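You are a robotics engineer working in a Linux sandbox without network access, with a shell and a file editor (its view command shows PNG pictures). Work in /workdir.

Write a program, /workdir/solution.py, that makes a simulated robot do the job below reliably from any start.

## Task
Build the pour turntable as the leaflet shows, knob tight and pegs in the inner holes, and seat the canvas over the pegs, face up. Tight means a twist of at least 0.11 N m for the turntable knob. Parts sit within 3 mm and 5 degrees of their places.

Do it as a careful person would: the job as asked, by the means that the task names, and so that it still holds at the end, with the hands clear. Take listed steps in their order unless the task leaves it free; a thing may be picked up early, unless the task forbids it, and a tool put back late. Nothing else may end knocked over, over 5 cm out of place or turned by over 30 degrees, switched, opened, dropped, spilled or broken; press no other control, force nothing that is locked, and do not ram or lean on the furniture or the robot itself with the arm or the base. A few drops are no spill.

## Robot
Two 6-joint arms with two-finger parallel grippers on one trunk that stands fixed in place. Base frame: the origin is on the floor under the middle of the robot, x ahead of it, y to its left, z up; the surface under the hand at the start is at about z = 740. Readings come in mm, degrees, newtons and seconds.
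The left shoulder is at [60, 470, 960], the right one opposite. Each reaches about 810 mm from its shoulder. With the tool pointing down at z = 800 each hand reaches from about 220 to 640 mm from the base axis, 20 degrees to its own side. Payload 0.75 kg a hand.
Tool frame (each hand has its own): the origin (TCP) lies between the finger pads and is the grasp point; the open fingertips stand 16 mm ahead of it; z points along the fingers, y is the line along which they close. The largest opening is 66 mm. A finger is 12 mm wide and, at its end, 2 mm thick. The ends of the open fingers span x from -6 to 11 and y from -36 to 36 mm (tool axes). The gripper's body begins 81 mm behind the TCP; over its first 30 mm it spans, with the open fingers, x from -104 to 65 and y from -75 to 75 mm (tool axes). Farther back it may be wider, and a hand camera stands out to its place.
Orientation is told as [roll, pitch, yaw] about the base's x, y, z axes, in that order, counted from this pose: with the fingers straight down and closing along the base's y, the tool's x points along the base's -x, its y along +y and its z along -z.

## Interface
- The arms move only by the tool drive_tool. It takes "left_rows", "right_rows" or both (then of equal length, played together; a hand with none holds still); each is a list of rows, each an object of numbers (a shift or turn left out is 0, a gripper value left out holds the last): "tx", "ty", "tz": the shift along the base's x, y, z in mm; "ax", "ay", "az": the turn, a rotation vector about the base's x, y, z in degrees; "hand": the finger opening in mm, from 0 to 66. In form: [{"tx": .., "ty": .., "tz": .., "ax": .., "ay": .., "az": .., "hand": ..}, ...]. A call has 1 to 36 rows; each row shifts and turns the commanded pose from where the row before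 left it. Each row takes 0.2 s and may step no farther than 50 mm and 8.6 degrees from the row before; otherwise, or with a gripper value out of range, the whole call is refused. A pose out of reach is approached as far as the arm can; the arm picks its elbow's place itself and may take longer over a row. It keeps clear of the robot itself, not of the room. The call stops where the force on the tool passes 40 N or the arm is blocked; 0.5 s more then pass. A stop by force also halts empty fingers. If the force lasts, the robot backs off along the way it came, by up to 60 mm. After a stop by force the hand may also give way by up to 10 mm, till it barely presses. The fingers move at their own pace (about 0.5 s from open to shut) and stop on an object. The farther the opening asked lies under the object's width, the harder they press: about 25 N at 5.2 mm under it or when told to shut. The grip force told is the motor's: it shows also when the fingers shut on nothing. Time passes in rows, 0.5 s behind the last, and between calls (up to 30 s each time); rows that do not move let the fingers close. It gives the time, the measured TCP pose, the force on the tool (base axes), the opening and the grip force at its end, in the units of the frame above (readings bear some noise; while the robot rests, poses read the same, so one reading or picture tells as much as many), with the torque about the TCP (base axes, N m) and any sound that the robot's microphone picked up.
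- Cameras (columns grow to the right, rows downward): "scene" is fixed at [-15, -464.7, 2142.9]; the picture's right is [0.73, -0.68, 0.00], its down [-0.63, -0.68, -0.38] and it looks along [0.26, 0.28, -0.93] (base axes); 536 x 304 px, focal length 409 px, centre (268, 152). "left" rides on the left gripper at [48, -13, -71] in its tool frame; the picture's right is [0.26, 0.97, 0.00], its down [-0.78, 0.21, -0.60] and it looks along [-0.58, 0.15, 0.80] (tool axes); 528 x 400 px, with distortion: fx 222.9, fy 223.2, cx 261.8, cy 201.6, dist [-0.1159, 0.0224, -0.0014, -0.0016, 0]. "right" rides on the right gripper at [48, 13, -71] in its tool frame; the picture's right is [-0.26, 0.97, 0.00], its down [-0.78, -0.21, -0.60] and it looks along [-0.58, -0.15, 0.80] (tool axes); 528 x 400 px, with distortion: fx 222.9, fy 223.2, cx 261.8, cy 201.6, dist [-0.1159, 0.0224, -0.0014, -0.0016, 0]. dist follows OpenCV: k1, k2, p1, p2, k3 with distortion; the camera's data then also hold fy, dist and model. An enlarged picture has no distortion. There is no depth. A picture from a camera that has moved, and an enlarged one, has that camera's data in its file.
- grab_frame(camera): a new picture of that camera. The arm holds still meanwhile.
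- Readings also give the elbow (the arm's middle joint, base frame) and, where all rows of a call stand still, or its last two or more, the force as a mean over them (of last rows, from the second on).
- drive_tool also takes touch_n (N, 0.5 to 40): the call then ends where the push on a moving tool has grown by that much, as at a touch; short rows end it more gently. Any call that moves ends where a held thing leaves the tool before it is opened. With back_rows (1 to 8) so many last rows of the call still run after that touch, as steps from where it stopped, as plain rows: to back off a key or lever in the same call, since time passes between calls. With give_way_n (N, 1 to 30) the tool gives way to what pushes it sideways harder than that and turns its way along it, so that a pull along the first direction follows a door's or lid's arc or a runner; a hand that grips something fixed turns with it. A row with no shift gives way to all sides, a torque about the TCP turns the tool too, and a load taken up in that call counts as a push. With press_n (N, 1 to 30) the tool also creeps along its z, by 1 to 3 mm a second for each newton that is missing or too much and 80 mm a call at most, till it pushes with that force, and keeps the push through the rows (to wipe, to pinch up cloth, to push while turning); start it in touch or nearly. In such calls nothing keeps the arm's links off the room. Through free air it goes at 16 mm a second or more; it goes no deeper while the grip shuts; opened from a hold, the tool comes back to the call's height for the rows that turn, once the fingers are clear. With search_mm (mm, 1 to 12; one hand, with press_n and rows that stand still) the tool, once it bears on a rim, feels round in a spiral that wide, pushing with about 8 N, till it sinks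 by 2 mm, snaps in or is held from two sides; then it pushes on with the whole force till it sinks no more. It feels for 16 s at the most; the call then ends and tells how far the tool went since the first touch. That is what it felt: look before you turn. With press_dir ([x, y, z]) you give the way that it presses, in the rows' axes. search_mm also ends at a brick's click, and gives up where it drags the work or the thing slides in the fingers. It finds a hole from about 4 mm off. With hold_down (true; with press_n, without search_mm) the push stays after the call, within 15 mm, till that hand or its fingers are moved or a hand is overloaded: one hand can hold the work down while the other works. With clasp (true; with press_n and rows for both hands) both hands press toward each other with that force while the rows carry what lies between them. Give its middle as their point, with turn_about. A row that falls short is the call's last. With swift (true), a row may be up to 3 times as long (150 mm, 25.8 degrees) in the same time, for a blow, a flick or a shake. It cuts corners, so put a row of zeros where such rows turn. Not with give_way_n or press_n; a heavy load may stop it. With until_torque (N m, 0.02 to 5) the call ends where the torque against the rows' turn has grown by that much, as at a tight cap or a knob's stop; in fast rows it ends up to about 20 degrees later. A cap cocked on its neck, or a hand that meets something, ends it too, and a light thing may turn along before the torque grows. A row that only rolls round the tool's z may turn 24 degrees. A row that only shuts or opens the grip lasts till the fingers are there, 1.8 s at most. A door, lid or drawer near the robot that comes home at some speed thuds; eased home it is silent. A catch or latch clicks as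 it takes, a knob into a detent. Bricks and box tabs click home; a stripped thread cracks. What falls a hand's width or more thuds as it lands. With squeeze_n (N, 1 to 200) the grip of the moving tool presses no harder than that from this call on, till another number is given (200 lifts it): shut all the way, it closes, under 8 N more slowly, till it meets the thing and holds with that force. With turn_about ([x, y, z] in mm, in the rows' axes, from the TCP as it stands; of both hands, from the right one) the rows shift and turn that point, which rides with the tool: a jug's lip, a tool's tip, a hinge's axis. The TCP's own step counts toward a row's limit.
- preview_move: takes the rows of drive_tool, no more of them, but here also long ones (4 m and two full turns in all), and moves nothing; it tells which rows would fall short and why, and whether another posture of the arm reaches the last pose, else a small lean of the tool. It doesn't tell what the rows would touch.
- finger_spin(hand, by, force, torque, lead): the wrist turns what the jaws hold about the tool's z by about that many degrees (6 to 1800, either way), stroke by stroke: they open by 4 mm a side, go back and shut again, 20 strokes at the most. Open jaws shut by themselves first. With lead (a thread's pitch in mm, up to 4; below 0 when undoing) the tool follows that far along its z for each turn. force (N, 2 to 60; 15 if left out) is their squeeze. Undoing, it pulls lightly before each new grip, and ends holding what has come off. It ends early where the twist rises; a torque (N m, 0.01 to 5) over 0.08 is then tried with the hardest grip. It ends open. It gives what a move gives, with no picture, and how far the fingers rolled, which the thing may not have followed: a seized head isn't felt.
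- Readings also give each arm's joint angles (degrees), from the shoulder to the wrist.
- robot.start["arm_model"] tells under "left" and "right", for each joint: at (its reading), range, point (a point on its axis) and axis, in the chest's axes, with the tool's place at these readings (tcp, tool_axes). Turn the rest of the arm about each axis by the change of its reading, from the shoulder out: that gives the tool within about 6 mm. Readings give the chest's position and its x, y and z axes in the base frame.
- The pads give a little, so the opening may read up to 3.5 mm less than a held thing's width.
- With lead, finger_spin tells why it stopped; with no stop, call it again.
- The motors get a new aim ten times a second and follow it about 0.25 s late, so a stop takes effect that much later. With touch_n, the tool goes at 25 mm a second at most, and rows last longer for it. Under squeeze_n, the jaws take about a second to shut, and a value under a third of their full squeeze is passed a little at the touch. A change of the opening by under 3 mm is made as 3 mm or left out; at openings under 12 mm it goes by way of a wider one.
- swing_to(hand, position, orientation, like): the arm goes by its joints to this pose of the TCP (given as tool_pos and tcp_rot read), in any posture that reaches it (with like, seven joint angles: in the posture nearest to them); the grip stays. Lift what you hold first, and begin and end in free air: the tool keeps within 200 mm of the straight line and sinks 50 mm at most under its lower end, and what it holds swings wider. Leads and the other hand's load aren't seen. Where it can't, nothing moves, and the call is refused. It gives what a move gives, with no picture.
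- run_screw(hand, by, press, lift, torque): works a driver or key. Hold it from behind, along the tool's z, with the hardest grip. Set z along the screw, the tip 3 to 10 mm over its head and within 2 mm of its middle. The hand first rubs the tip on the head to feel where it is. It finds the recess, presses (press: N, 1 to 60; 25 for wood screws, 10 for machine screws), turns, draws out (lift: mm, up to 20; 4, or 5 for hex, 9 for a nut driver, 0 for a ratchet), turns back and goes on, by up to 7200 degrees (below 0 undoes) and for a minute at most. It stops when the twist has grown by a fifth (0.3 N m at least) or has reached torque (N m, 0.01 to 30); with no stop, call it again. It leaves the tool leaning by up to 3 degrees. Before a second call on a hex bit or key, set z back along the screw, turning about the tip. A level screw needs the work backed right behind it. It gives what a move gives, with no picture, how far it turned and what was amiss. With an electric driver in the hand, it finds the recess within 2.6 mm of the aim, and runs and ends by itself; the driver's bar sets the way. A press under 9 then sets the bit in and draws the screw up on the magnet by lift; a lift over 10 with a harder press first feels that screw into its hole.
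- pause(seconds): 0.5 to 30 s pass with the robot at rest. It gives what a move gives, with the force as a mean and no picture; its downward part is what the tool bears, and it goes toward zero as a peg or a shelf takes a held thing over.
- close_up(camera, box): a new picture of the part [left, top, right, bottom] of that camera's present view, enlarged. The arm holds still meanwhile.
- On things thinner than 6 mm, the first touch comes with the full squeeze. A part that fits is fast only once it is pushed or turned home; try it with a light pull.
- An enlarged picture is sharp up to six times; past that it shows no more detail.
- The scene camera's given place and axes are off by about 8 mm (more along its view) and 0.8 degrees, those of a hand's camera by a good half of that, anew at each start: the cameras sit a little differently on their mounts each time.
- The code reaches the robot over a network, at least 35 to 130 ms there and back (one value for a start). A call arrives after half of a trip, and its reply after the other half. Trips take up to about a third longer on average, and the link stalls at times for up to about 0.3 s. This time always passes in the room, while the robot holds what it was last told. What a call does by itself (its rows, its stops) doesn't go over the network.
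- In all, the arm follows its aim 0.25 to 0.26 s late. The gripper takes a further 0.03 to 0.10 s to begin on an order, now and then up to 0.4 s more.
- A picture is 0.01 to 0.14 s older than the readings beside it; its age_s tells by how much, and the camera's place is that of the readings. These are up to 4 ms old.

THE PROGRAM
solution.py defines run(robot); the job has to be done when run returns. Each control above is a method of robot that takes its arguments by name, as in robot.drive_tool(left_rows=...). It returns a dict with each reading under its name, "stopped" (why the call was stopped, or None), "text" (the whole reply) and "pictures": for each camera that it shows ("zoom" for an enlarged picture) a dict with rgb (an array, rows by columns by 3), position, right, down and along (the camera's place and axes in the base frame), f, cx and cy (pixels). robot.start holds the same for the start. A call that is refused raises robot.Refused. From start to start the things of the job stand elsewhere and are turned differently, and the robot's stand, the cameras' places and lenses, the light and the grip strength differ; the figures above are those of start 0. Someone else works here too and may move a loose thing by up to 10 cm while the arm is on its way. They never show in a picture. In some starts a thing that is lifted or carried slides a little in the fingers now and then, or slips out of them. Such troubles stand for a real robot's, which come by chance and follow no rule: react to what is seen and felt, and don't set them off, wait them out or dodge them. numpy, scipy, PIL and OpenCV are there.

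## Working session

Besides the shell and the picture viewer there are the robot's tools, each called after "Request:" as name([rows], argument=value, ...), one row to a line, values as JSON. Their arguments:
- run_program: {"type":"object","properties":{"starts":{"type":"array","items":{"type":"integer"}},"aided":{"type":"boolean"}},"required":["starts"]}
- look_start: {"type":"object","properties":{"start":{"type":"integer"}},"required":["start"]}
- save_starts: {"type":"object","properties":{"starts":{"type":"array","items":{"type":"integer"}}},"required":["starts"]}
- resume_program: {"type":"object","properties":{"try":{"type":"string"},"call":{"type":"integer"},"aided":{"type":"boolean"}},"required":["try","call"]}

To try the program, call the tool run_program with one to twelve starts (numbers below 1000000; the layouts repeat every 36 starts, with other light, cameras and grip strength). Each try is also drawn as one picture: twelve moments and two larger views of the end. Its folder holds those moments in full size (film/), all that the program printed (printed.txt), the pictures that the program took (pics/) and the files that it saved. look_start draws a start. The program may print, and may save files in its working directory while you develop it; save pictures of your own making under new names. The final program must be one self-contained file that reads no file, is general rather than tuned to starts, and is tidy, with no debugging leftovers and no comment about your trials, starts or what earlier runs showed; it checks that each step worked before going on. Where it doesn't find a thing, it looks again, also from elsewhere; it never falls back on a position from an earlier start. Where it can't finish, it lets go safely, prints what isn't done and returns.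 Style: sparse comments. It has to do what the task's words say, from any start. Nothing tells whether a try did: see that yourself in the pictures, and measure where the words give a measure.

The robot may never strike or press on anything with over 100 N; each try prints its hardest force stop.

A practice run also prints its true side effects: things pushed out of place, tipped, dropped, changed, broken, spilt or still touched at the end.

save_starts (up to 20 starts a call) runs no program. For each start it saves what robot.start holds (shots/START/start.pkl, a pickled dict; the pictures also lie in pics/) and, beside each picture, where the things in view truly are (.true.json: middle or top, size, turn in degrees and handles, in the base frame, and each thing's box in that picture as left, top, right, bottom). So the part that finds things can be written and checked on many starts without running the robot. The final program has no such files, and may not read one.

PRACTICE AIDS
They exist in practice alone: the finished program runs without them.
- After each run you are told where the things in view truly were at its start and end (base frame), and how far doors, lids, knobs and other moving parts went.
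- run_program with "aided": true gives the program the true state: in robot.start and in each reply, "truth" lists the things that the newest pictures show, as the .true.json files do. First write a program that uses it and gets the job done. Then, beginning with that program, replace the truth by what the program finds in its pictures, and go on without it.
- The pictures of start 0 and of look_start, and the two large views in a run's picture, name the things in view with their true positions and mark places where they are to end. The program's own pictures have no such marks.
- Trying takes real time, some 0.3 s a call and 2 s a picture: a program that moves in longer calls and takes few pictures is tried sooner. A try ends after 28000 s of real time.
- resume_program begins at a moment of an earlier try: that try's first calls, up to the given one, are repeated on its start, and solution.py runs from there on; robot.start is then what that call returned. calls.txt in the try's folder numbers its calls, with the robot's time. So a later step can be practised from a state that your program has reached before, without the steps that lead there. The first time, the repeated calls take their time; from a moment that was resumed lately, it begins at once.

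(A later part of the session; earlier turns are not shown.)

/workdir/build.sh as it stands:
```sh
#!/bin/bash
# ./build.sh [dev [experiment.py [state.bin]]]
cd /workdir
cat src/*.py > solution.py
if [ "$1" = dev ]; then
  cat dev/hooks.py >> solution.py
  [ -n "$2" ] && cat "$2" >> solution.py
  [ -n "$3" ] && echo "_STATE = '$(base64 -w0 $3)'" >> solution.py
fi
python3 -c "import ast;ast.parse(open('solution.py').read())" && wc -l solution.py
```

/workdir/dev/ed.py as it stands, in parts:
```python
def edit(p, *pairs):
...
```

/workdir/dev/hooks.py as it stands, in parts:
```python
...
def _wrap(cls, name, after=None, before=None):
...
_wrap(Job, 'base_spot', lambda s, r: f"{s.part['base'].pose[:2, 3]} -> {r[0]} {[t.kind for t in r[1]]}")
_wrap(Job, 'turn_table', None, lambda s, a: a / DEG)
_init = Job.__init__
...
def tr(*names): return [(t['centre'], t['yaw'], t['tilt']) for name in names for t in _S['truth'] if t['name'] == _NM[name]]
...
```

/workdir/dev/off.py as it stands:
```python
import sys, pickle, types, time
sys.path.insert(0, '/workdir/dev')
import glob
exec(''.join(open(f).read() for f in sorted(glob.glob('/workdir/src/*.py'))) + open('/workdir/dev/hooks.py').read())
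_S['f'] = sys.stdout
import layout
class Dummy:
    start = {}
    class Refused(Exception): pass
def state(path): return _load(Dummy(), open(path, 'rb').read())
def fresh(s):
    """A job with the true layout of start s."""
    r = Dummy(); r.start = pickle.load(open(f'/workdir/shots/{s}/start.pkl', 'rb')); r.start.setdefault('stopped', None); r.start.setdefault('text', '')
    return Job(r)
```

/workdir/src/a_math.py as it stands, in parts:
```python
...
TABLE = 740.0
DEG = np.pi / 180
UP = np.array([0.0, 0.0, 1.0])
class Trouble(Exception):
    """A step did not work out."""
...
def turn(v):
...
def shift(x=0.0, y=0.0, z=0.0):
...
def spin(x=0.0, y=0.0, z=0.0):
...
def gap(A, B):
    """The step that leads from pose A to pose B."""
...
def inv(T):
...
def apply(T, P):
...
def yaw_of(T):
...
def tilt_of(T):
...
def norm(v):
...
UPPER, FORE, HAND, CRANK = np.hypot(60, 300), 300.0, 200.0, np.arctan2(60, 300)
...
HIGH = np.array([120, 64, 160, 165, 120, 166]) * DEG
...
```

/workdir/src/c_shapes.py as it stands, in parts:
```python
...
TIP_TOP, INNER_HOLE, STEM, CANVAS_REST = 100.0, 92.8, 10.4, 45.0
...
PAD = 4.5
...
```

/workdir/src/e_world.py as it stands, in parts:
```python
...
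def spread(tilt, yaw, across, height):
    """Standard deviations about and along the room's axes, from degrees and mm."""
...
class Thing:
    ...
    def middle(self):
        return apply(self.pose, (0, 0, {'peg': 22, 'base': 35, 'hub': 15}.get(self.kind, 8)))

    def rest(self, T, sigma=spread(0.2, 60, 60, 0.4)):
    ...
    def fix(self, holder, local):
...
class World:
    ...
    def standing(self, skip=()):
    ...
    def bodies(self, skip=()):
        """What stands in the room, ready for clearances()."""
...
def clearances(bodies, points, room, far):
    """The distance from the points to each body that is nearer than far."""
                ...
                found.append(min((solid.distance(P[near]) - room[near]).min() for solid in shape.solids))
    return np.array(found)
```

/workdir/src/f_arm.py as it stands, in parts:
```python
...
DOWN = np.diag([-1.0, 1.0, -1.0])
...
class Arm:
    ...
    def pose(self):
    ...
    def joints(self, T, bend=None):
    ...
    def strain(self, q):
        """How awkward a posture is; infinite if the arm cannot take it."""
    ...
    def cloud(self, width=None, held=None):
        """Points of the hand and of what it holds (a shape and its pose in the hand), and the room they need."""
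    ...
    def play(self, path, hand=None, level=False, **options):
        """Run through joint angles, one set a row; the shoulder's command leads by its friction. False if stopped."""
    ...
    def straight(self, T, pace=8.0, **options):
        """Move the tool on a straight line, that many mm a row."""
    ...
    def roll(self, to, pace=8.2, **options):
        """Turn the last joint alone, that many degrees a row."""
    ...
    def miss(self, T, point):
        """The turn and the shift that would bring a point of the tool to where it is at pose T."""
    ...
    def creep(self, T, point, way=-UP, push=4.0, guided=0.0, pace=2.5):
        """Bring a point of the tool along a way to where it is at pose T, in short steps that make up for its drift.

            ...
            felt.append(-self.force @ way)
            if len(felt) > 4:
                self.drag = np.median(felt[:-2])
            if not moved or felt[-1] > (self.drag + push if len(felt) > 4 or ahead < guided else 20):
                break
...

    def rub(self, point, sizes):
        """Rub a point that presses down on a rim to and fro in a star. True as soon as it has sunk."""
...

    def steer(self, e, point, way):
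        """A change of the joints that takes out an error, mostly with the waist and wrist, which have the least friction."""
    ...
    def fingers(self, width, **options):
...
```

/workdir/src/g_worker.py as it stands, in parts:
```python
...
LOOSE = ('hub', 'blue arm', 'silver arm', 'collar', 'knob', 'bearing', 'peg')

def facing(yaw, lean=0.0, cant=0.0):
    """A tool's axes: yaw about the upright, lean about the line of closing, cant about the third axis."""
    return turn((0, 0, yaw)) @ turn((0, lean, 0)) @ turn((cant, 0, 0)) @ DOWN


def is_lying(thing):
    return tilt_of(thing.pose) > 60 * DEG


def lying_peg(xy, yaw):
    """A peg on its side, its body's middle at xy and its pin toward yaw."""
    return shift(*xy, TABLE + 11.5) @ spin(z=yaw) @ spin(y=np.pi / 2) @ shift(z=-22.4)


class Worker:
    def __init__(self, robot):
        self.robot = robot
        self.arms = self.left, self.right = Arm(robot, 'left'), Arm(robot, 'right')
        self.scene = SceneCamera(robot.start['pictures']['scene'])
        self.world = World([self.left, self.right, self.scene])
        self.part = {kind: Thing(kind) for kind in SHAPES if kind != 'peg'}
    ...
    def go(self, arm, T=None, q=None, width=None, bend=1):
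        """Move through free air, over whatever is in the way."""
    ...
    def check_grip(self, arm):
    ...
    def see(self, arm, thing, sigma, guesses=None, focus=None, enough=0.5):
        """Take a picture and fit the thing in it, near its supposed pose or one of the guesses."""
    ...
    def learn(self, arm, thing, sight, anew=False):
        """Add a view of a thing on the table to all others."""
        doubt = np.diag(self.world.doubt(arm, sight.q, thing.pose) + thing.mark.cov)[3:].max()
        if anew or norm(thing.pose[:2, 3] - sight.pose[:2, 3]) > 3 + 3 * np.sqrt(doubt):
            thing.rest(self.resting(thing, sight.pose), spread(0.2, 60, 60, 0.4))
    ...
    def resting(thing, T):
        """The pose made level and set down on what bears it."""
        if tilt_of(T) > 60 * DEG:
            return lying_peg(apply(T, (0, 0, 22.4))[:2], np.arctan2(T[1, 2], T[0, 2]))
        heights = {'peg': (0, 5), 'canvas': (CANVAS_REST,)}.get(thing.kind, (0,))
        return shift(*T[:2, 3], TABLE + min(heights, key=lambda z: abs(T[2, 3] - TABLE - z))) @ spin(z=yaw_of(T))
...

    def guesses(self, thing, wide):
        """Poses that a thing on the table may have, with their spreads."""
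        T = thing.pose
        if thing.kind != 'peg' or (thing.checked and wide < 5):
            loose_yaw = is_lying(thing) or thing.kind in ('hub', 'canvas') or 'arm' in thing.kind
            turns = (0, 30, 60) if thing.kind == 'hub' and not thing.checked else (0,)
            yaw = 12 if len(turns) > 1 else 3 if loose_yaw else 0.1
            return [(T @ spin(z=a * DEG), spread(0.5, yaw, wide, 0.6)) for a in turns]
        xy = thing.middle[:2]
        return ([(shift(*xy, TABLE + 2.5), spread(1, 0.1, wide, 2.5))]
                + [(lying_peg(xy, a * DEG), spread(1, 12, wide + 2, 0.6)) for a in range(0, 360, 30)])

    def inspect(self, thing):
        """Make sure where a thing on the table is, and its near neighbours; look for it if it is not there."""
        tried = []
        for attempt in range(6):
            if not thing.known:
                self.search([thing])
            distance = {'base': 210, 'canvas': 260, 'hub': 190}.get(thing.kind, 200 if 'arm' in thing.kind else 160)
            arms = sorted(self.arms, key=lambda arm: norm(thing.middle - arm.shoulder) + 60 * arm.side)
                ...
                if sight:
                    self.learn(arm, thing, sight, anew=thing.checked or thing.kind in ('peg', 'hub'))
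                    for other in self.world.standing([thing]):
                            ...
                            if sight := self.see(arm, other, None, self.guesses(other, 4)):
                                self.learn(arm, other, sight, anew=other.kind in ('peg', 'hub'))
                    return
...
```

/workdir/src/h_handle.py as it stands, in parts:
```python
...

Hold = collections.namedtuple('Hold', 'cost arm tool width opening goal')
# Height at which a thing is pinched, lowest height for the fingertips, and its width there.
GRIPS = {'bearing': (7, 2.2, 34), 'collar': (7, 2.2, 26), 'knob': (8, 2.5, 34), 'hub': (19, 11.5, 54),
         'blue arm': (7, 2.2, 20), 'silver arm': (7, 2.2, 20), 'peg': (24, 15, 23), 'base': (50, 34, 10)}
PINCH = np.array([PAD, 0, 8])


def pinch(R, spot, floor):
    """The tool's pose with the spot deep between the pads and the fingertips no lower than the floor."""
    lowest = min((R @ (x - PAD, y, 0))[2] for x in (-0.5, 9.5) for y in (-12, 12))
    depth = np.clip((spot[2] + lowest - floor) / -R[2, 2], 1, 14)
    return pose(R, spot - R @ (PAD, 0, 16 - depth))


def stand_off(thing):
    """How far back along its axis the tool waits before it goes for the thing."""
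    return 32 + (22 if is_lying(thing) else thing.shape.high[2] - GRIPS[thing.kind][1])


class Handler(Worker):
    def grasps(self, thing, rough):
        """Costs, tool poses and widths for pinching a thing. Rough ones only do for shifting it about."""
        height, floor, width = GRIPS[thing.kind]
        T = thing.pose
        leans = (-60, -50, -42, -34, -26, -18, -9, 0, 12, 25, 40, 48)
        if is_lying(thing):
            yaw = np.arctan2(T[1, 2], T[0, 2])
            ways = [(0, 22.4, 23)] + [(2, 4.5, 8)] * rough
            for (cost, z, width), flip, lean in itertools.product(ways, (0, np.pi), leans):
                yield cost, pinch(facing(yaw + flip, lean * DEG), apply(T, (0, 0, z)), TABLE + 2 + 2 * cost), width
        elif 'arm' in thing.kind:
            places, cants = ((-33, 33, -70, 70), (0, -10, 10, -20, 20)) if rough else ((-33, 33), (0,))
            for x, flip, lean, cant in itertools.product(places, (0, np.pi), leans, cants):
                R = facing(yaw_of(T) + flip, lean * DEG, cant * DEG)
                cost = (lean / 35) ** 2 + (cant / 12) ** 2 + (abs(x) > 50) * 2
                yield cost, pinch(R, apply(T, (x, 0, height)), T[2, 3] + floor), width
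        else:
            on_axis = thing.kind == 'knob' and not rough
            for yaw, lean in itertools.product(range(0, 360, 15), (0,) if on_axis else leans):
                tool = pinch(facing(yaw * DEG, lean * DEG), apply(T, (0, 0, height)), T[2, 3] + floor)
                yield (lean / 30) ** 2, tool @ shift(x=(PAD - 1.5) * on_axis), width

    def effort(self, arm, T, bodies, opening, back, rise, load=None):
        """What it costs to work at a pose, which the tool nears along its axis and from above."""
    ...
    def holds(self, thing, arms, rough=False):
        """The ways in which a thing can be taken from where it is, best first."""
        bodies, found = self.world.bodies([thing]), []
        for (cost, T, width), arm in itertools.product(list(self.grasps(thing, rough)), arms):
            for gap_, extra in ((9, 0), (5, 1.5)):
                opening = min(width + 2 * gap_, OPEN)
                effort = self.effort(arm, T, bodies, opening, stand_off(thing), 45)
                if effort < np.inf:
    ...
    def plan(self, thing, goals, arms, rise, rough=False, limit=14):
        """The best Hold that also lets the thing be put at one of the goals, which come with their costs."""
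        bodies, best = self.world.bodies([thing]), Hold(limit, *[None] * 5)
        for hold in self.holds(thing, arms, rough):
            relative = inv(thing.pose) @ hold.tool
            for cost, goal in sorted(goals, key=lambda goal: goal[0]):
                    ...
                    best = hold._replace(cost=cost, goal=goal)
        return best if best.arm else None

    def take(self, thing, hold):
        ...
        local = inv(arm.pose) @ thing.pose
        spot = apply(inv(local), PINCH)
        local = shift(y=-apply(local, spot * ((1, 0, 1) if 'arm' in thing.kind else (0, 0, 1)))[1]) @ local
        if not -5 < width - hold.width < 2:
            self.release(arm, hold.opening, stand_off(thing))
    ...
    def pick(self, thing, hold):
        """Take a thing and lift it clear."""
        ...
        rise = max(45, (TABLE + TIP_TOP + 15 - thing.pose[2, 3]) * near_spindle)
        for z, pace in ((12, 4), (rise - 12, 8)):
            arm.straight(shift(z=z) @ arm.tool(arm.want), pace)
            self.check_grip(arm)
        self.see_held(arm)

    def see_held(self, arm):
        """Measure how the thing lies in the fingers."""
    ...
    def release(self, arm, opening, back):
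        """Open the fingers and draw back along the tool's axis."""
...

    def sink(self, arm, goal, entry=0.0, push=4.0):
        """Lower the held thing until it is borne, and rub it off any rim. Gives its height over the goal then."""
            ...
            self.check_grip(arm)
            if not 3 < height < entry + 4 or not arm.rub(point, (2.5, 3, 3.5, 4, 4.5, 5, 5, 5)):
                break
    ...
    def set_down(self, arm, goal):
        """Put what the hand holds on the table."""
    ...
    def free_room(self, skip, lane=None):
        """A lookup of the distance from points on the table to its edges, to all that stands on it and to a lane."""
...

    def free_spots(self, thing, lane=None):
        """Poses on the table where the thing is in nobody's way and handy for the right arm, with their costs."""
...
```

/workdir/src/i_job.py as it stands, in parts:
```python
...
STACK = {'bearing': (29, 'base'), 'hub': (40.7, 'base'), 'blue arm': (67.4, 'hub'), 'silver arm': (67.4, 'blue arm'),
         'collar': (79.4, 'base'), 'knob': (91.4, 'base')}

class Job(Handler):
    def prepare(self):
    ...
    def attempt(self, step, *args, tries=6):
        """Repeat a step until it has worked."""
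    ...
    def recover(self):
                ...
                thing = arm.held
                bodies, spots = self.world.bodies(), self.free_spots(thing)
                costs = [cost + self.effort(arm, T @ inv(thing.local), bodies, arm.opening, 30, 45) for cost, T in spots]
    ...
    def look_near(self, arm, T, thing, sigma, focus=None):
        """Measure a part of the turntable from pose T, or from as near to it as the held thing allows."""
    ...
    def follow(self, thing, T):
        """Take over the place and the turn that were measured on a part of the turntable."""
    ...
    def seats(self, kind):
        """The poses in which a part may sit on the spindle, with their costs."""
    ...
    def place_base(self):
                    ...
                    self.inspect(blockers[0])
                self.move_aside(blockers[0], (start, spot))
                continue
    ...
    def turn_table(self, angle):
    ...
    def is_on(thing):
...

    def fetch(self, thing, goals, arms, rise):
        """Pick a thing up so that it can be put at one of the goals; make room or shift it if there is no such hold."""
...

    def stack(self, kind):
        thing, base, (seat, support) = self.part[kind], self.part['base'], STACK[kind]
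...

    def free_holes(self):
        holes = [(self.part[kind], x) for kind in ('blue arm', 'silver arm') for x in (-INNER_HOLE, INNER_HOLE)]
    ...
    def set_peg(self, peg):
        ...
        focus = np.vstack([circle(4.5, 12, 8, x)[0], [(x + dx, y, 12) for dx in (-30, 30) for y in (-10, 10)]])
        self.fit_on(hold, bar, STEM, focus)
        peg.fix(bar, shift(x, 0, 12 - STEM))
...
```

View /workdir/view/a.png

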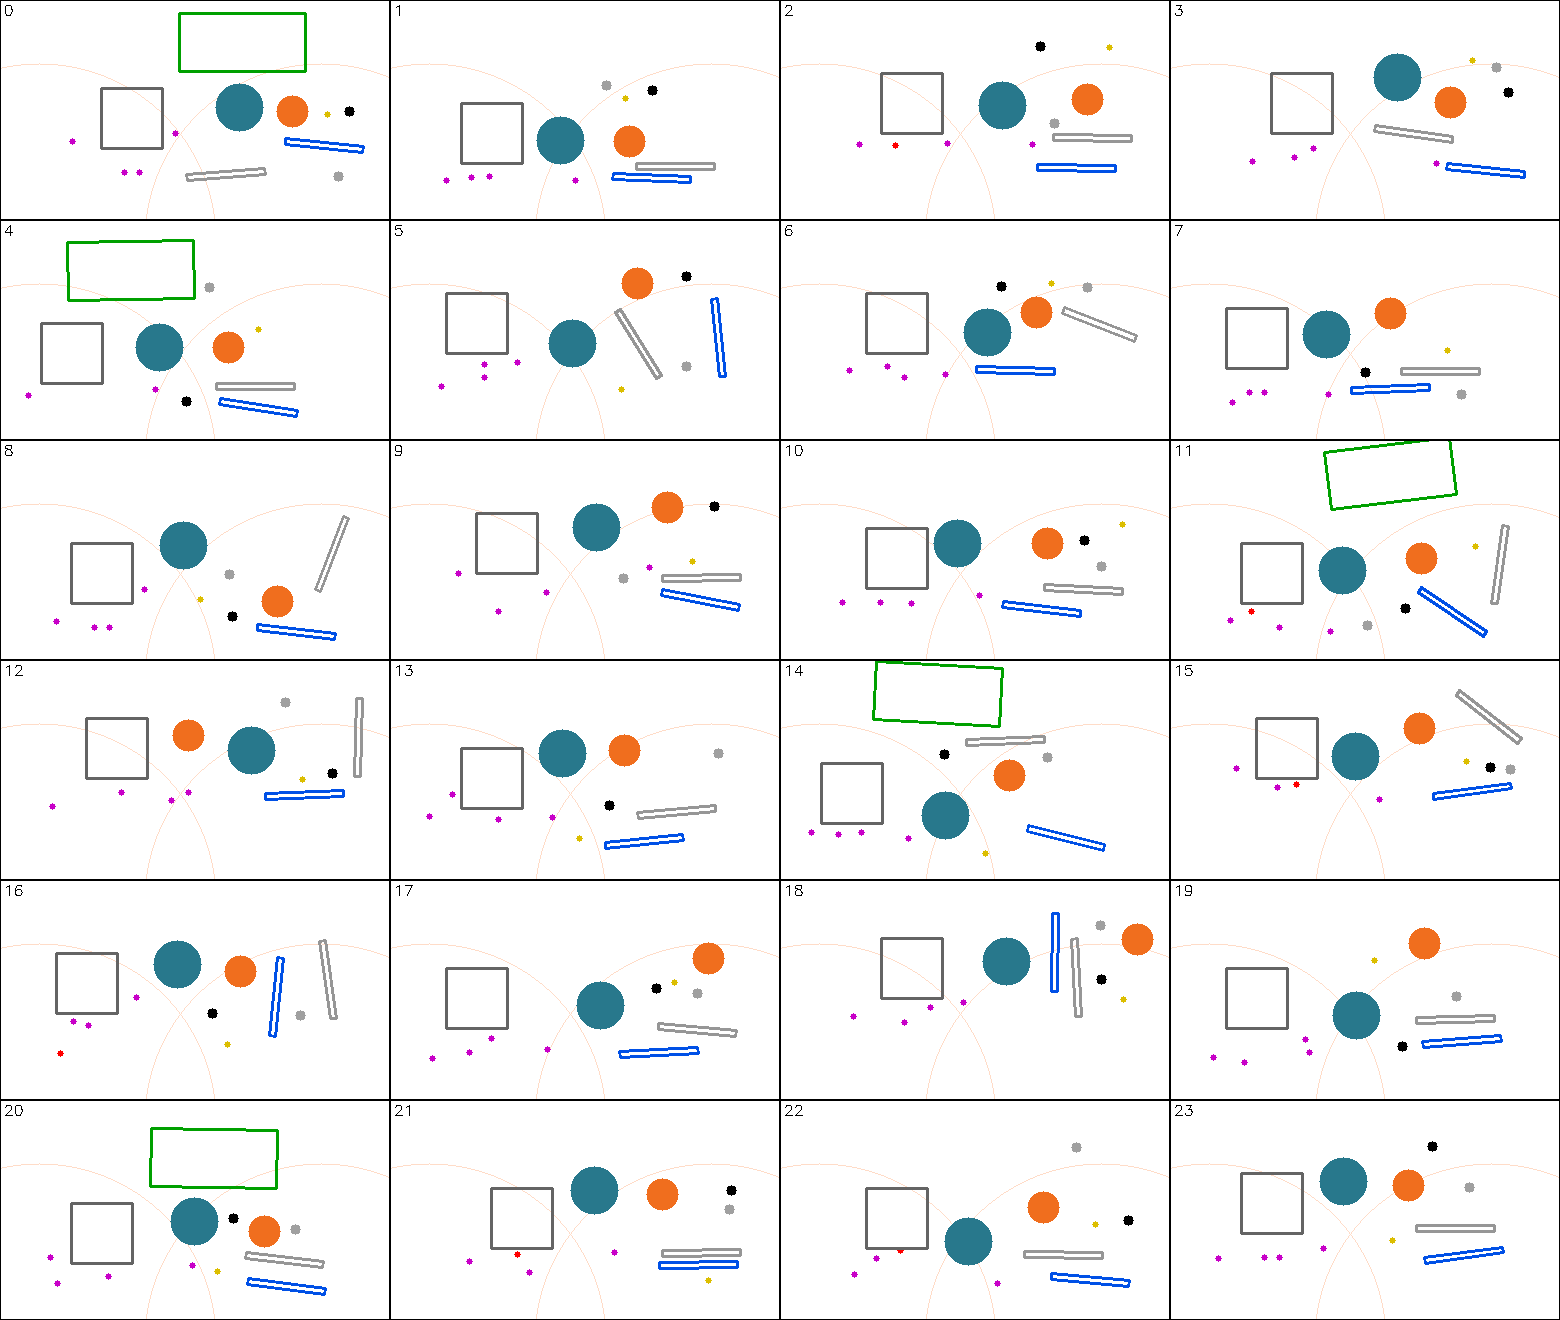

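```bash
cd /workdir && cat > dev/p1.py <<'E'
exec(open('/workdir/dev/off.py').read())
job = state(sorted(glob.glob('/workdir/runs/026_start1/state*'))[-1])
peg = job.pegs[1]; h = job.holds(peg, job.arms)[0]; rel = inv(peg.pose) @ h.tool; arm = h.arm
for bar, x in job.free_holes():
    for yaw in (0, 60, 120, 180, 240, 300):
        T = bar.pose @ shift(x, 0, 12 - STEM) @ spin(z=yaw * DEG) @ rel
        pts, room = arm.cloud(41)
        near = [(t.kind, round(clearances([(inv(t.pose), t.pose[:3, 3], t.shape)], apply(T, pts), room, 15).min(), 1)) for t in job.world.standing([peg])]
        print(T[:3, 3], (arm.joints(T, 1) / DEG).round(), round(arm.strain(arm.joints(T, 1)), 1), round(job.effort(arm, T, job.world.bodies([peg]), 41, 45, 35), 1), [n for n in near if n[1] < 15])
E
python3 dev/p1.py
```

```text
[319.1  48.8 840. ] [-57.  36.  80.  -2.  63. 174.] inf inf [('blue arm', np.float64(10.5))]
[317.4  44.6 840. ] [-58.  36.  79.  -2.  64. 114.] 0.2 60.3 [('blue arm', np.float64(4.6))]
[320.2  41.  840. ] [-58.  37.  77.  -2.  64.  54.] 0.0 54.4 [('blue arm', np.float64(4.6))]
[324.7  41.7 840. ] [-57.  37.  77.  -2.  65.  -6.] 0.0 70.6 [('blue arm', np.float64(10.5))]
[326.3  45.9 840. ] [-57.  37.  78.  -2.  64. -65.] 0.0 55.6 [('blue arm', np.float64(4.6))]
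[323.5  49.4 840. ] [ -57.   36.   79.   -2.   64. -125.] 0.3 59.3 [('blue arm', np.float64(4.6))]
[448.7  27.6 840. ] [-48.  60.  34.  -2.  85.  94.] inf inf [('silver arm', np.float64(10.5))]
[452.9  25.9 840. ] [-47.  62.  29.  -2.  87.  34.] inf inf [('silver arm', np.float64(4.6))]
[456.4  28.7 840. ] [-47.  62.  29.  -2.  87. -26.] inf inf [('silver arm', np.float64(4.6))]
[455.8  33.2 840. ] [-47.  60.  33.  -2.  85. -85.] inf inf [('silver arm', np.float64(10.5))]
[451.6  34.8 840. ] [ -47.   58.   37.   -2.   84. -146.] 1.7 inf [('silver arm', np.float64(4.6))]
[448.1  32.  840. ] [-47.  58.  37.  -2.  83. 154.] 1.8 inf [('silver arm', np.float64(4.6))]
[303.5 -88.  840. ] [-65.  71.  11.  -2.  96.  76.] inf inf [('silver arm', np.float64(10.5))]
[307.7 -89.6 840. ] [-65.  71.  11.  -2.  96.  16.] inf inf [('silver arm', np.float64(4.6))]
[311.2 -86.8 840. ] [-65.  71.  11.  -2.  96. -43.] inf inf [('silver arm', np.float64(4.6))]
[310.5 -82.4 840. ] [ -64.   71.   11.   -2.   96. -103.] inf inf [('silver arm', np.float64(10.5))]
[306.3 -80.7 840. ] [ -65.   71.   11.   -2.   96. -163.] inf inf [('silver arm', np.float64(4.6))]
[302.8 -83.5 840. ] [-65.  71.  11.  -2.  96. 136.] inf inf [('silver arm', np.float64(4.6))]
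```

```bash
cd /workdir && python3 - <<'E'
exec(open('/workdir/dev/ed.py').read())
edit('src/e_world.py', "    return np.array(found)", "    return np.minimum(found, far)",
"        return apply(self.pose, (0, 0, {'peg': 22, 'base': 35, 'hub': 15}.get(self.kind, 8)))",
"        return apply(self.pose, (0, 0, min(self.shape.high[2] / 2, 35)))")
edit('src/f_arm.py',
"""            if len(felt) > 4:
                self.drag = np.median(felt[:-2])
""", """            if len(felt) > 4 and ahead > guided:
                self.drag = np.median(felt[:-2])
""",
"    def rub(self, point, sizes):",
'''    def settle(self, T, point):
        """Steer a point of the tool sideways to where it is at pose T."""
        for _ in range(5):
            e = self.miss(T, point) * (1, 1, 1, 1, 1, 0)
            if norm(e[3:]) < 0.8:
                break
            self.bias = self.bias + 0.7 * self.steer(e, point, -UP)
            self.play([self.want], level=True)

    def press(self, point, force):
        self.creep(shift(z=-25) @ self.tool(self.want), point, push=force, guided=100, pace=1.5)

    def ease(self):
        """Take back a downward push."""
        for _ in range(4):
            if self.force[2] > self.drag + 3:
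                self.play([self.joints(shift(z=(self.force[2] - self.drag) / 3) @ self.tool(self.want))], level=True)

    def rub(self, point, sizes):''')
edit('src/g_worker.py',
('def facing(yaw', 'class Worker:'),
'''def facing(yaw, lean=0.0, cant=0.0):
    """A tool's axes: yaw about the upright, cant about the level line ahead, lean about the line of closing."""
    return turn((0, 0, yaw)) @ turn((cant, 0, 0)) @ turn((0, lean, 0)) @ DOWN


def is_lying(T):
    return tilt_of(T) > 60 * DEG


def top_toward(T):
    return np.arctan2(T[1, 2], T[0, 2])


def laid(thing, xy, yaw):
    """The pose of a thing on its side, its middle at xy and its top toward yaw."""
    _, radius, height = thing.shape.high
    return shift(*xy, TABLE + radius) @ spin(z=yaw) @ spin(y=np.pi / 2) @ spin(z=np.pi / 2) @ shift(z=-height / 2)


''',
"""        if tilt_of(T) > 60 * DEG:
            return lying_peg(apply(T, (0, 0, 22.4))[:2], np.arctan2(T[1, 2], T[0, 2]))
""", """        if is_lying(T):
            return laid(thing, apply(T, (0, 0, thing.shape.high[2] / 2))[:2], top_toward(T))
""",
("    def guesses(self, thing, wide):", "    def inspect(self, thing):"),
'''    def guesses(self, thing, wide):
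        """Poses that a thing on the table may have, with their spreads."""
        T, xy, bar = thing.pose, thing.middle[:2], 'arm' in thing.kind
        yaw = 3 if bar or is_lying(T) or thing.kind in ('hub', 'canvas') else 0.1
        found = [(T, spread(0.5, yaw, wide, 0.6))]
        if thing.checked and wide < 5:
            return found
        if thing.kind == 'hub':
            return [(T @ spin(z=a * DEG), spread(0.5, 12, wide, 0.6)) for a in (0, 30, 60)]
        if thing.kind == 'peg':
            found = [(shift(*xy, TABLE + 2.5), spread(1, 0.1, wide, 2.5))]
        elif is_lying(T):
            found.append((shift(*xy, TABLE) @ spin(z=yaw_of(T)), found[0][1]))
        if thing.kind in LOOSE:
            yaws = yaw_of(T) / DEG + np.array([90, 270]) if bar else np.arange(0, 360, 30)
            found += [(laid(thing, xy, a * DEG), spread(1, 3 if bar else 12, wide + 2, 0.6)) for a in yaws]
        return found

''',
"self.learn(arm, thing, sight, anew=thing.checked or thing.kind in ('peg', 'hub'))",
"self.learn(arm, thing, sight, anew=thing.checked)",
"self.learn(arm, other, sight, anew=other.kind in ('peg', 'hub'))", "self.learn(arm, other, sight)",
"        if anew or norm(thing.pose[:2, 3] - sight.pose[:2, 3]) > 3 + 3 * np.sqrt(doubt):",
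"        off = gap(thing.pose, sight.pose)\n        if anew or norm(off[:3]) > 5 * DEG or norm(off[3:]) > 3 + 3 * np.sqrt(doubt) or thing.kind == 'peg':")
edit('src/h_handle.py',
("Hold = collections", "    def effort(self"),
'''Hold = collections.namedtuple('Hold', 'cost arm tool width opening goal')
# Height at which a thing is pinched, lowest height for the fingertips, and its width there.
GRIPS = {'bearing': (7, 2.2, 34), 'collar': (7, 2.2, 26), 'knob': (8, 2.5, 34), 'hub': (19, 11.5, 54),
         'blue arm': (7, 2.2, 20), 'silver arm': (7, 2.2, 20), 'peg': (25, 17, 23), 'base': (50, 34, 10)}
PINCH = np.array([PAD, 0, 8])
LEANS = (-60, -50, -42, -34, -26, -18, -9, 0, 12, 25, 40, 48)


def pinch(R, spot, floor):
    """The tool's pose with the spot deep between the pads and the fingertips no lower than the floor."""
    lowest = min((R @ (x - PAD, y, 0))[2] for x in (-0.5, 9.5) for y in (-12, 12))
    depth = np.clip((spot[2] + lowest - floor) / -R[2, 2], 1, 14)
    return pose(R, spot - R @ (PAD, 0, 16 - depth))


def stand_off(thing):
    """How far back along its axis the tool waits before it goes for the thing."""
    return 32 + (22 if is_lying(thing.pose) else thing.shape.high[2] - GRIPS[thing.kind][1])


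def upright_grasps(thing, rough):
    """Costs, tool poses and widths for pinching a thing. Rough ones only do for shifting it about."""
    T, (height, floor, width) = thing.pose, GRIPS[thing.kind]
    if 'arm' in thing.kind:
        places, cants = ((-33, 33, -70, 70), (0, -10, 10, -20, 20)) if rough else ((-33, 33), (0,))
        for x, flip, lean, cant in itertools.product(places, (0, np.pi), LEANS, cants):
            R = facing(yaw_of(T) + flip, lean * DEG, cant * DEG)
            cost = (lean / 35) ** 2 + (cant / 12) ** 2 + (abs(x) > 50) * 2
            yield cost, pinch(R, apply(T, (x, 0, height)), T[2, 3] + floor), width
    else:
        on_axis = thing.kind == 'knob' and not rough
        for yaw, lean in itertools.product(range(0, 360, 15), (0,) if on_axis else LEANS):
            tool = pinch(facing(yaw * DEG, lean * DEG), apply(T, (0, 0, height)), T[2, 3] + floor)
            yield (lean / 30) ** 2, tool @ shift(x=(PAD - 1.5) * on_axis), width


def lying_grasps(thing, rough):
    T, yaw, (height, _, width) = thing.pose, top_toward(thing.pose), GRIPS[thing.kind]
    for flip, lean in itertools.product((0, np.pi), LEANS):
        across = facing(yaw + np.pi / 2 + flip, lean * DEG)
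        if 'arm' in thing.kind:
            for x in (-33, 33) * rough:
                yield (lean / 25) ** 2, pinch(across, thing.middle + x * T[:3, 0] + 6 * UP, TABLE + 11), 12
            continue
        spot = apply(T, (0, 0, height))
        for cant in (0, -12, 12):
            R = facing(yaw + flip, lean * DEG, cant * DEG)
            yield (lean / 60) ** 2 + abs(cant) / 6, pinch(R, spot, max(TABLE + 2, spot[2] - 8)), width
        if rough:
            yield 3 + (lean / 40) ** 2, pinch(across, thing.middle, TABLE + 2), thing.shape.high[2]


class Handler(Worker):
''',
"        for (cost, T, width), arm in itertools.product(list(self.grasps(thing, rough)), arms):",
"        lying = is_lying(thing.pose)\n        for (cost, T, width), arm in itertools.product((lying_grasps if lying else upright_grasps)(thing, rough), arms):",
"effort = self.effort(arm, T, bodies, opening, stand_off(thing), 45)", "effort = self.effort(arm, T, bodies, opening, stand_off(thing), 0 if lying else 45)",
("        for hold in self.holds(thing, arms, rough):\n            relative", "        return best if best.arm"),
'''        goals = sorted(goals, key=lambda goal: goal[0])
        places = np.array([T for _, T in goals]).reshape(-1, 4, 4)
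        for hold in self.holds(thing, arms, rough):
            relative = inv(thing.pose) @ hold.tool
            wrists = (places @ relative @ (0, 0, -HAND, 1))[:, :3]
            for cost, goal in itertools.compress(goals, norm(wrists - hold.arm.shoulder) < 600):
                if hold.cost + cost >= best.cost:
                    break
                cost += hold.cost + self.effort(hold.arm, goal @ relative, bodies, hold.opening, 45, rise)
                if cost < best.cost:
                    best = hold._replace(cost=cost, goal=goal)
''',
("        spot = apply(inv(local), PINCH)\n", "        if not -5 < width"),
"        local = shift(y=-apply(local @ relative, PINCH)[1]) @ local\n",
("        for z, pace in ((12, 4)", "        self.see_held(arm)\n\n    def see_held"),
'''        way = -hold.tool[:3, 2] if is_lying(thing.pose) else UP
        for length, pace in ((12, 4), (rise - 12, 8)):
            arm.straight(shift(*length * way) @ arm.tool(arm.want), pace)
            self.check_grip(arm)
''',
"def sink(self, arm, goal, entry=0.0, push=4.0):", "def sink(self, arm, goal, entry=0.0, push=4.0, enough=3.0):",
"if not 3 < height < entry + 4", "if not enough < height < entry + 4",
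("    def free_spots(self", None),
'''    def free_spots(self, thing, arms, lane=None):
        """Poses on the table where the thing is in nobody's way and handy for one of the arms, with their costs."""
        base, here = self.part['base'].pose[:2, 3], thing.middle[:2]
        room, found = self.free_room([thing], lane or (base, base)), []
        lying, bar = is_lying(thing.pose), 'arm' in thing.kind
        for xy in itertools.product(range(230, 640, 22), range(-680, 560, 22)):
            reach = np.array([norm(xy - arm.shoulder[:2]) for arm in arms])
            cost = ((np.maximum(reach - 500, 0) / 60) ** 2 + (np.maximum(300 - reach, 0) / 40) ** 2).min() + norm(here - xy) / 400
            if cost > 10 or room(xy) < 25:
                continue
            for yaw in np.arange(0, 360, 30) * DEG:
                T = shift(*xy, TABLE) @ spin(z=yaw)
                gap_ = room(apply(T, thing.shape.cloud)).min() if bar else room(xy) - thing.shape.high[0]
                crowded = (max((100 if lying else 45) - gap_, 0) / (30 if lying else 15)) ** 2
                if gap_ < 14:
                    continue
                if lying and bar:  # set on an edge, it falls flat
                    found += [(cost + crowded, shift(z=7.1) @ T @ spin(x=way * 45 * DEG)) for way in (-1, 1)]
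                elif lying:
                    tools = [pose(facing(yaw + flip, 42 * DEG * np.cos(flip)), (*xy, TABLE + 15)) for flip in (0, np.pi)]
                    later = min(arm.strain(arm.joints(tool, 1)) for arm in arms for tool in tools)
                    found += [(cost + crowded + later + 2, laid(thing, xy, yaw))] + [(cost + crowded, T)] * (thing.kind != 'peg')
                else:
                    found.append((cost + crowded, T))
        spots = []
        for cost, T in sorted(found, key=lambda spot: spot[0]):
            if len(spots) < 400 and cost < 20 and not (
                    spots and (np.abs(np.array([old for _, old in spots]) - T) < (0.3, 0.3, 0.3, 40)).all((1, 2)).any()):
                spots.append((cost, T))
        return spots

    def move_aside(self, thing, arms, lane=None):
        """Bring a thing to a free spot that is handy for one of the arms."""
        hold = self.plan(thing, self.free_spots(thing, arms, lane), self.arms, 45, True, 30)
        if hold is None:
            raise Trouble(f'the {thing.kind} cannot be reached')
        self.pick(thing, hold)
        self.set_down(hold.arm, hold.goal)
''')
edit('src/i_job.py',
"'knob': (91.4, 'base')}", "'knob': (101, 'base')}\nSTROKE = 145 * DEG\n# The twist to be read at the knob: twice what counts as tight, and the wrist's friction on top.\nTIGHT = 0.27",
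"self.free_spots(thing)", "self.free_spots(thing, [arm])",
"self.move_aside(blockers[0], (start, spot))", "self.move_aside(blockers[0], self.arms if blockers[0].kind == 'peg' else [self.right], (start, spot))",
("    def fetch(self", "    def stack(self"),
'''    def best_turn(self, plan, angles):
        """The Hold that a plan gives, and the turn of the cross that it needs first."""
        hub, best = self.part['hub'], (np.inf, None, 0)
        start = hub.local
        for angle in angles if self.is_on(self.part['blue arm']) else (0,):
            extra = (angle != 0) * 3 + abs(angle) / 90
            if extra + 3 < best[0]:
                hub.local = start if angle == 0 else start @ spin(z=angle * DEG)
                hold = plan()
                if hold and hold.cost + extra < best[0]:
                    best = (hold.cost + extra, hold, angle * DEG)
        hub.local = start
        return best[1:]

    def fetch(self, thing, goals, arms, rise):
        """Pick a thing up so that it can be put at one of the goals; make room or shift it if there is no such hold."""
        angles = (0, 30, -30, 60, -60, 90, -90) + (135, -135, 180) * (thing.kind == 'peg')
        for _ in range(7):
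            if not thing.checked:
                self.inspect(thing)
            hold, angle = self.best_turn(lambda: self.plan(thing, goals(), arms, rise), angles)
            if hold and not angle:
                self.pick(thing, hold)
                return hold
            if hold is None:
                hold, angle = self.best_turn(lambda: next(iter(self.holds(thing, self.arms, True)), None), angles[:3])
            if angle:
                self.turn_table(np.clip(angle, -np.pi / 2, np.pi / 2))
            else:
                self.move_aside(thing, arms)
        raise Trouble(f'there is no way to bring the {thing.kind} to its place')

    def fit_on(self, hold, support, entry, focus=None, enough=3.0):
        """Line the held thing up with a part of the turntable and lower it to its goal, which is returned."""
        arm, thing, relative = hold.arm, hold.arm.held, inv(support.pose) @ hold.goal
        over = lambda goal: shift(z=entry + 25) @ goal @ inv(thing.local)
        sigma = spread(0.3, 0.1 if support.kind == 'base' else 5, 1.5, 0.5)
        for _ in range(3):
            goal = self.look_near(arm, over(support.pose @ relative), support, sigma, focus) @ relative
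            self.go(arm, over(goal))
            self.see_held(arm)
            height = self.sink(arm, goal, entry, 5, enough)
            for force in (14, 21, 28) * (thing.kind == 'peg' and height < entry):
                arm.press(thing.local[:3, 3], force)
                self.check_grip(arm)
                height = thing.pose[2, 3] - goal[2, 3]
                if height < 0.5:
                    break
            arm.ease()
            if height < 3:
                return goal
            arm.straight(over(shift(*(thing.pose - goal)[:2, 3]) @ goal), 5)
            self.see_held(arm)
        raise Trouble(f'the {thing.kind} stuck {height:.0f} mm above its seat')

''',
("    def free_holes(self):", "    def free_holes(self):"),
'''    def start_knob(self):
        """Set the knob on the spindle and give it most of a turn."""
        knob, base, arm = self.part['knob'], self.part['base'], self.right
        hold = self.fetch(knob, lambda: self.seats('knob'), [arm], 35)
        goal = min((T for _, T in self.seats('knob')), key=lambda T: abs(arm.joints(T @ inv(knob.local), 1)[5] + 135 * DEG))
        goal = self.fit_on(hold._replace(goal=goal), base, 0)
        start = arm.tool(arm.want) @ knob.local
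        arm.play([arm.joints(shift(z=-a / 360) @ start @ spin(z=-a * DEG) @ inv(knob.local)) for a in range(8, 273, 8)], level=True)
        knob.fix(base, shift(z=goal[2, 3] - TABLE))
        arm.held = None
        arm.fingers(46)

    def twist(self, arm):
        """Turn the gripped knob through one stroke, in small steps once it resists. True if it is tight."""
        while not arm.roll(STROKE, until_torque=0.12):
            if 'torque' not in arm.stopped:
                raise Trouble(f'the hand was stopped at the knob: {arm.stopped}')
            slack = 0
            while slack < 8 and arm.want[5] < HIGH[5]:
                arm.roll(arm.want[5] + 1.5 * DEG)
                if arm.torque[2] > TIGHT:
                    return True
                slack += arm.torque[2] < 0.14
            if arm.want[5] > STROKE - 10 * DEG:
                break
        return False

    def tighten(self):
        knob, base, arm = self.part['knob'], self.part['base'], self.right
        if not self.is_on(knob):
            self.start_knob()
        over = lambda: pose(facing(yaw_of(arm.pose) + np.pi), knob.pose[:3, 3] + 14 * UP)
        if norm(arm.pose[:3, 3] - over()[:3, 3]) > 20:
            self.go(arm, q=np.r_[arm.joints(shift(z=40) @ over(), 1)[:5], -STROKE], width=46)
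        for _ in range(12):
            arm.roll(-STROKE)
            sight = self.see(arm, knob, spread(0.7, 0.1, 1.5, 1.5))
            if sight is None or tilt_of(sight.pose) > 4 * DEG:
                self.release(arm, 50, 50)
                knob.fix(None, None)
                raise Trouble('the knob has not taken the thread')
            self.follow(base, sight.pose)
            knob.local = shift(z=sight.pose[2, 3] - TABLE)
            arm.creep(over(), PINCH * UP)
            arm.settle(over(), PINCH * UP)
            tight = 29 < arm.fingers(0) < 36 and self.twist(arm)
            arm.fingers(46)
            if tight:
                self.release(arm, 46, 50)
                if knob.local[2, 3] > 97:
                    raise Trouble('the knob jams before it is down on the collar')
                return
        raise Trouble('the knob does not get tight')

''',
("        self.fit_on(hold, bar, STEM, focus)", None),
'''        self.fit_on(hold, bar, STEM, focus, 6)
        peg.fix(bar, shift(x, 0, 12 - STEM))
        self.release(hold.arm, hold.opening, 50)
        self.see(hold.arm, peg, spread(2, 0.1, 1.5, 2))


def run(robot):
    job = Job(robot)
    job.prepare()
    job.attempt(job.place_base)
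    for kind in list(STACK)[:5]:
        job.attempt(job.stack, kind, tries=3)
    job.attempt(job.tighten, tries=3)
    for peg in sorted(job.pegs, key=lambda peg: -peg.pose[1, 3]):
        job.attempt(job.set_peg, peg, tries=3)
''')
s=open('dev/hooks.py').read()
s=s.replace("_wrap(Job, 'turn_table'", "_wrap(Job, 'twist', lambda s, r, arm: f\"{r} q6 {arm.q[5] / DEG:.0f} Tz {arm.torque[2]} F {arm.force} {tr('knob', 'base')}\")\n_wrap(Job, 'turn_table'")
open('dev/hooks.py','w').write(s)
E
cat dev/ed.py; grep -n "def free_holes" -A3 src/i_job.py; ./build.sh dev;  cat > dev/p1.py <<'E'
exec(open('/workdir/dev/off.py').read())
job = state(sorted(glob.glob('/workdir/runs/026_start1/state*'))[-1])
goals = lambda: [(0, bar.pose @ shift(x, 0, 12 - STEM) @ spin(z=yaw * DEG)) for bar, x in job.free_holes() for yaw in range(0, 360, 20)]
for peg in job.pegs:
    if job.is_on(peg): continue
    t0 = time.time(); print(job.best_turn(lambda: job.plan(peg, goals(), job.arms, 35), (0, 30, -30, 60, -60, 90, -90))[1]); print(peg.pose[:3, 3], f'{time.time() - t0:.1f}s')
peg = job.pegs[1]
for xy in ((285, 340), (304, 330)):
    peg.rest(laid(peg, xy, np.pi / 2)); t0 = time.time()
    job.plan(peg, goals(), job.arms, 35); print(time.time() - t0)
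    S = job.free_spots(peg, job.arms); print(len(S), time.time() - t0); h = job.plan(peg, S, job.arms, 45, True, 30); print(time.time() - t0)
    if h: peg.rest(h.goal); print(h.width); job.best_turn(lambda: job.plan(peg, goals(), job.arms, 35), (0, 30, -30, 60)); print(time.time() - t0)
E
python3 dev/p1.py
```

```text
def edit(p, *pairs):
    p='/workdir/'+p; s=open(p).read()
    for a,b in zip(pairs[::2],pairs[1::2]):
        if isinstance(a,tuple):
            i=s.index(a[0]); j=s.index(a[1],i) if a[1] else len(s); s=s[:i]+b+s[j:]
        else:
            assert a in s, (p,a); s=s.replace(a,b)
    open(p,'w').write(s)
276:    def free_holes(self):
277-        holes = [(self.part[kind], x) for kind in ('blue arm', 'silver arm') for x in (-INNER_HOLE, INNER_HOLE)]
278-        return [(bar, x) for bar, x in holes if not any(peg.holder is bar and peg.local[0, 3] * x > 0 for peg in self.pegs)]
279-
2006 solution.py
 494 plan peg left cost 0.6 lean 0 open 41 q [-67.  47.  71.  -2.  60. -67.] -> [322.  45. 809.] q [-57.  37.  77.  -2.  65.  -6.]
0.0
[250.4 -16.3 740. ] 1.9s
 494 plan peg left cost 0.9 lean 0 open 41 q [-33.  11. 142.  -2.  25. -33.] -> [322.  45. 809.] q [-57.  37.  77.  -2.  65.  -6.]
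0.0
[261.1 329.5 740. ] 0.5s
 494 plan peg left cost 0.6 lean 0 open 41 q [-43.  16. 133.  -2.  29. -43.] -> [322.  45. 809.] q [-57.  37.  77.  -2.  65.  -6.]
0.0
[263.6 266.4 740. ] 0.6s
 494 plan peg none
0.12487030029296875
400 3.57326602935791
 494 plan peg left cost 15.2 lean 26 open 62.0 q [ -42.   15.  154.  114.   18. -157.] -> [431. 475. 752.] q [ 16.  29. 118. -50.  34. 116.]
3.7536346912384033
44.0
 494 plan peg left cost 2.4 lean 25 open 41 q [  9.  44.  87. -12.  71. -16.] -> [322.  45. 809.] q [ -77.   59.   59.   53.   98. -125.]
4.28787088394165
 494 plan peg none
0.13814902305603027
400 3.60422420501709
 494 plan peg none
3.7770795822143555
```

Request:
run_program(starts=[9,11,6], aided=true)

```text
start 9: the program ran to its end; ended at 689 s after 502 calls; force stops 0; side effects: sp peg is still touched; picture: runs/027_start9/film.png
truly, at the start (base frame, mm): turntable base middle [567.0, -87.0, 790.0], turned 49.0 degrees; thrust bearing middle [399.0, -178.0, 746.0], turned 157.0 degrees; turntable hub middle [635.0, -325.0, 756.0], turned -57.0 degrees; blue turntable arm middle [327.0, -435.0, 746.0], turned -101.0 degrees; silver turntable arm middle [399.0, -439.0, 746.0], turned -89.0 degrees; brass collar middle [454.0, -408.0, 746.0], turned 163.0 degrees; canvas peg middle [416.0, 373.0, 762.0], turned 153.0 degrees; canvas peg middle [287.0, 237.0, 762.0], turned 43.0 degrees; canvas peg middle [352.0, 80.0, 762.0], turned -171.0 degrees; canvas peg middle [434.0, -264.0, 762.0], turned -6.0 degrees; class canvas middle [515.0, 210.0, 793.0], turned -90.0 degrees; turntable knob middle [640.0, -481.0, 747.0], turned -16.0 degrees
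truly, at the end (base frame, mm): turntable base middle [408.0, -38.0, 790.0], turned 7.0 degrees; thrust bearing middle [408.0, -38.0, 775.0], turned 86.0 degrees; turntable hub middle [408.0, -38.0, 798.0], turned -46.0 degrees; blue turntable arm middle [408.0, -38.0, 814.0], turned 134.0 degrees; silver turntable arm middle [408.0, -38.0, 813.0], turned -137.0 degrees; brass collar middle [409.0, -38.0, 826.0], turned -167.0 degrees; canvas peg middle [344.0, 30.0, 828.0], turned 106.0 degrees; canvas peg middle [287.0, 237.0, 762.0], turned 43.0 degrees; canvas peg middle [352.0, 80.0, 762.0], turned -171.0 degrees; canvas peg middle [434.0, -264.0, 762.0], turned -6.0 degrees; class canvas middle [515.0, 210.0, 793.0], turned -90.0 degrees; turntable knob middle [408.0, -38.0, 839.0], turned 102.0 degrees
TypeError("can't multiply sequence by non-int of type 'numpy.bool'")

start 11: the program ran to its end; ended at 898 s after 660 calls; force stops 0; side effects: sp peg is still touched; picture: runs/027_start11/film.png
truly, at the start (base frame, mm): turntable base middle [425.0, 26.0, 790.0], turned 58.0 degrees; thrust bearing middle [242.0, -57.0, 746.0], turned -110.0 degrees; turntable hub middle [466.0, -238.0, 756.0], turned 149.0 degrees; blue turntable arm middle [286.0, -342.0, 746.0], turned -124.0 degrees; silver turntable arm middle [444.0, -500.0, 746.0], turned -8.0 degrees; brass collar middle [506.0, -418.0, 746.0], turned 118.0 degrees; canvas peg middle [260.0, 400.0, 762.0], turned -34.0 degrees; canvas peg middle [287.0, 328.0, 751.0], turned 94.0 degrees; canvas peg middle [235.0, 235.0, 767.0], turned -90.0 degrees; canvas peg middle [223.0, 65.0, 762.0], turned 56.0 degrees; class canvas middle [415.0, 260.0, 793.0], turned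 -90.0 degrees; turntable knob middle [298.0, -186.0, 747.0], turned 111.0 degrees; turntable leaflet middle [749.0, -135.0, 873.0], turned -83.0 degrees
truly, at the end (base frame, mm): turntable base middle [394.0, -34.0, 790.0], turned 69.0 degrees; turntable hub middle [395.0, -35.0, 797.0], turned 123.0 degrees; blue turntable arm middle [394.0, -35.0, 813.0], turned 123.0 degrees; silver turntable arm middle [395.0, -35.0, 813.0], turned 33.0 degrees; canvas peg middle [377.0, 62.0, 864.0], turned 19.0 degrees; canvas peg middle [287.0, 328.0, 751.0], turned 94.0 degrees; canvas peg middle [235.0, 235.0, 767.0], turned -90.0 degrees; canvas peg middle [223.0, 65.0, 762.0], turned 56.0 degrees; class canvas middle [415.0, 260.0, 793.0], turned -90.0 degrees; turntable leaflet middle [749.0, -135.0, 873.0], turned -83.0 degrees
Trying again: the blue arm is no longer where it was.
Trying again: the silver arm is no longer where it was.
Trouble('the silver arm is no longer where it was')

start 6: the program ran to its end; ended at 788 s after 541 calls; force stops 0; side effects: sp peg is still touched; picture: runs/027_start6/film.png
truly, at the start (base frame, mm): turntable base middle [484.0, -90.0, 790.0], turned -80.0 degrees; thrust bearing middle [635.0, -426.0, 746.0], turned -132.0 degrees; turntable hub middle [552.0, -255.0, 756.0], turned 2.0 degrees; blue turntable arm middle [358.0, -185.0, 746.0], turned -92.0 degrees; silver turntable arm middle [512.0, -465.0, 746.0], turned -111.0 degrees; brass collar middle [649.0, -305.0, 746.0], turned 158.0 degrees; canvas peg middle [360.0, 370.0, 762.0], turned -99.0 degrees; canvas peg middle [373.0, 242.0, 762.0], turned 58.0 degrees; canvas peg middle [335.0, 185.0, 767.0], turned -90.0 degrees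; canvas peg middle [345.0, 49.0, 762.0], turned -71.0 degrees; class canvas middle [515.0, 210.0, 793.0], turned -90.0 degrees; turntable knob middle [638.0, -137.0, 747.0], turned 104.0 degrees
truly, at the end (base frame, mm): turntable base middle [473.0, -73.0, 790.0], turned -94.0 degrees; turntable hub middle [473.0, -73.0, 798.0], turned -12.0 degrees; blue turntable arm middle [473.0, -73.0, 813.0], turned 166.0 degrees; silver turntable arm middle [473.0, -73.0, 814.0], turned 78.0 degrees; brass collar middle [473.0, -73.0, 826.0], turned 132.0 degrees; canvas peg middle [493.0, 17.0, 827.0], turned 99.0 degrees; canvas peg middle [373.0, 242.0, 762.0], turned 58.0 degrees; canvas peg middle [335.0, 185.0, 767.0], turned -90.0 degrees; canvas peg middle [345.0, 49.0, 762.0], turned -71.0 degrees; class canvas middle [515.0, 210.0, 793.0], turned -90.0 degrees; turntable knob middle [473.0, -73.0, 839.0], turned -146.0 degrees; turntable leaflet middle [832.0, -81.0, 873.0], turned -85.0 degrees
TypeError("can't multiply sequence by non-int of type 'numpy.bool'")
```

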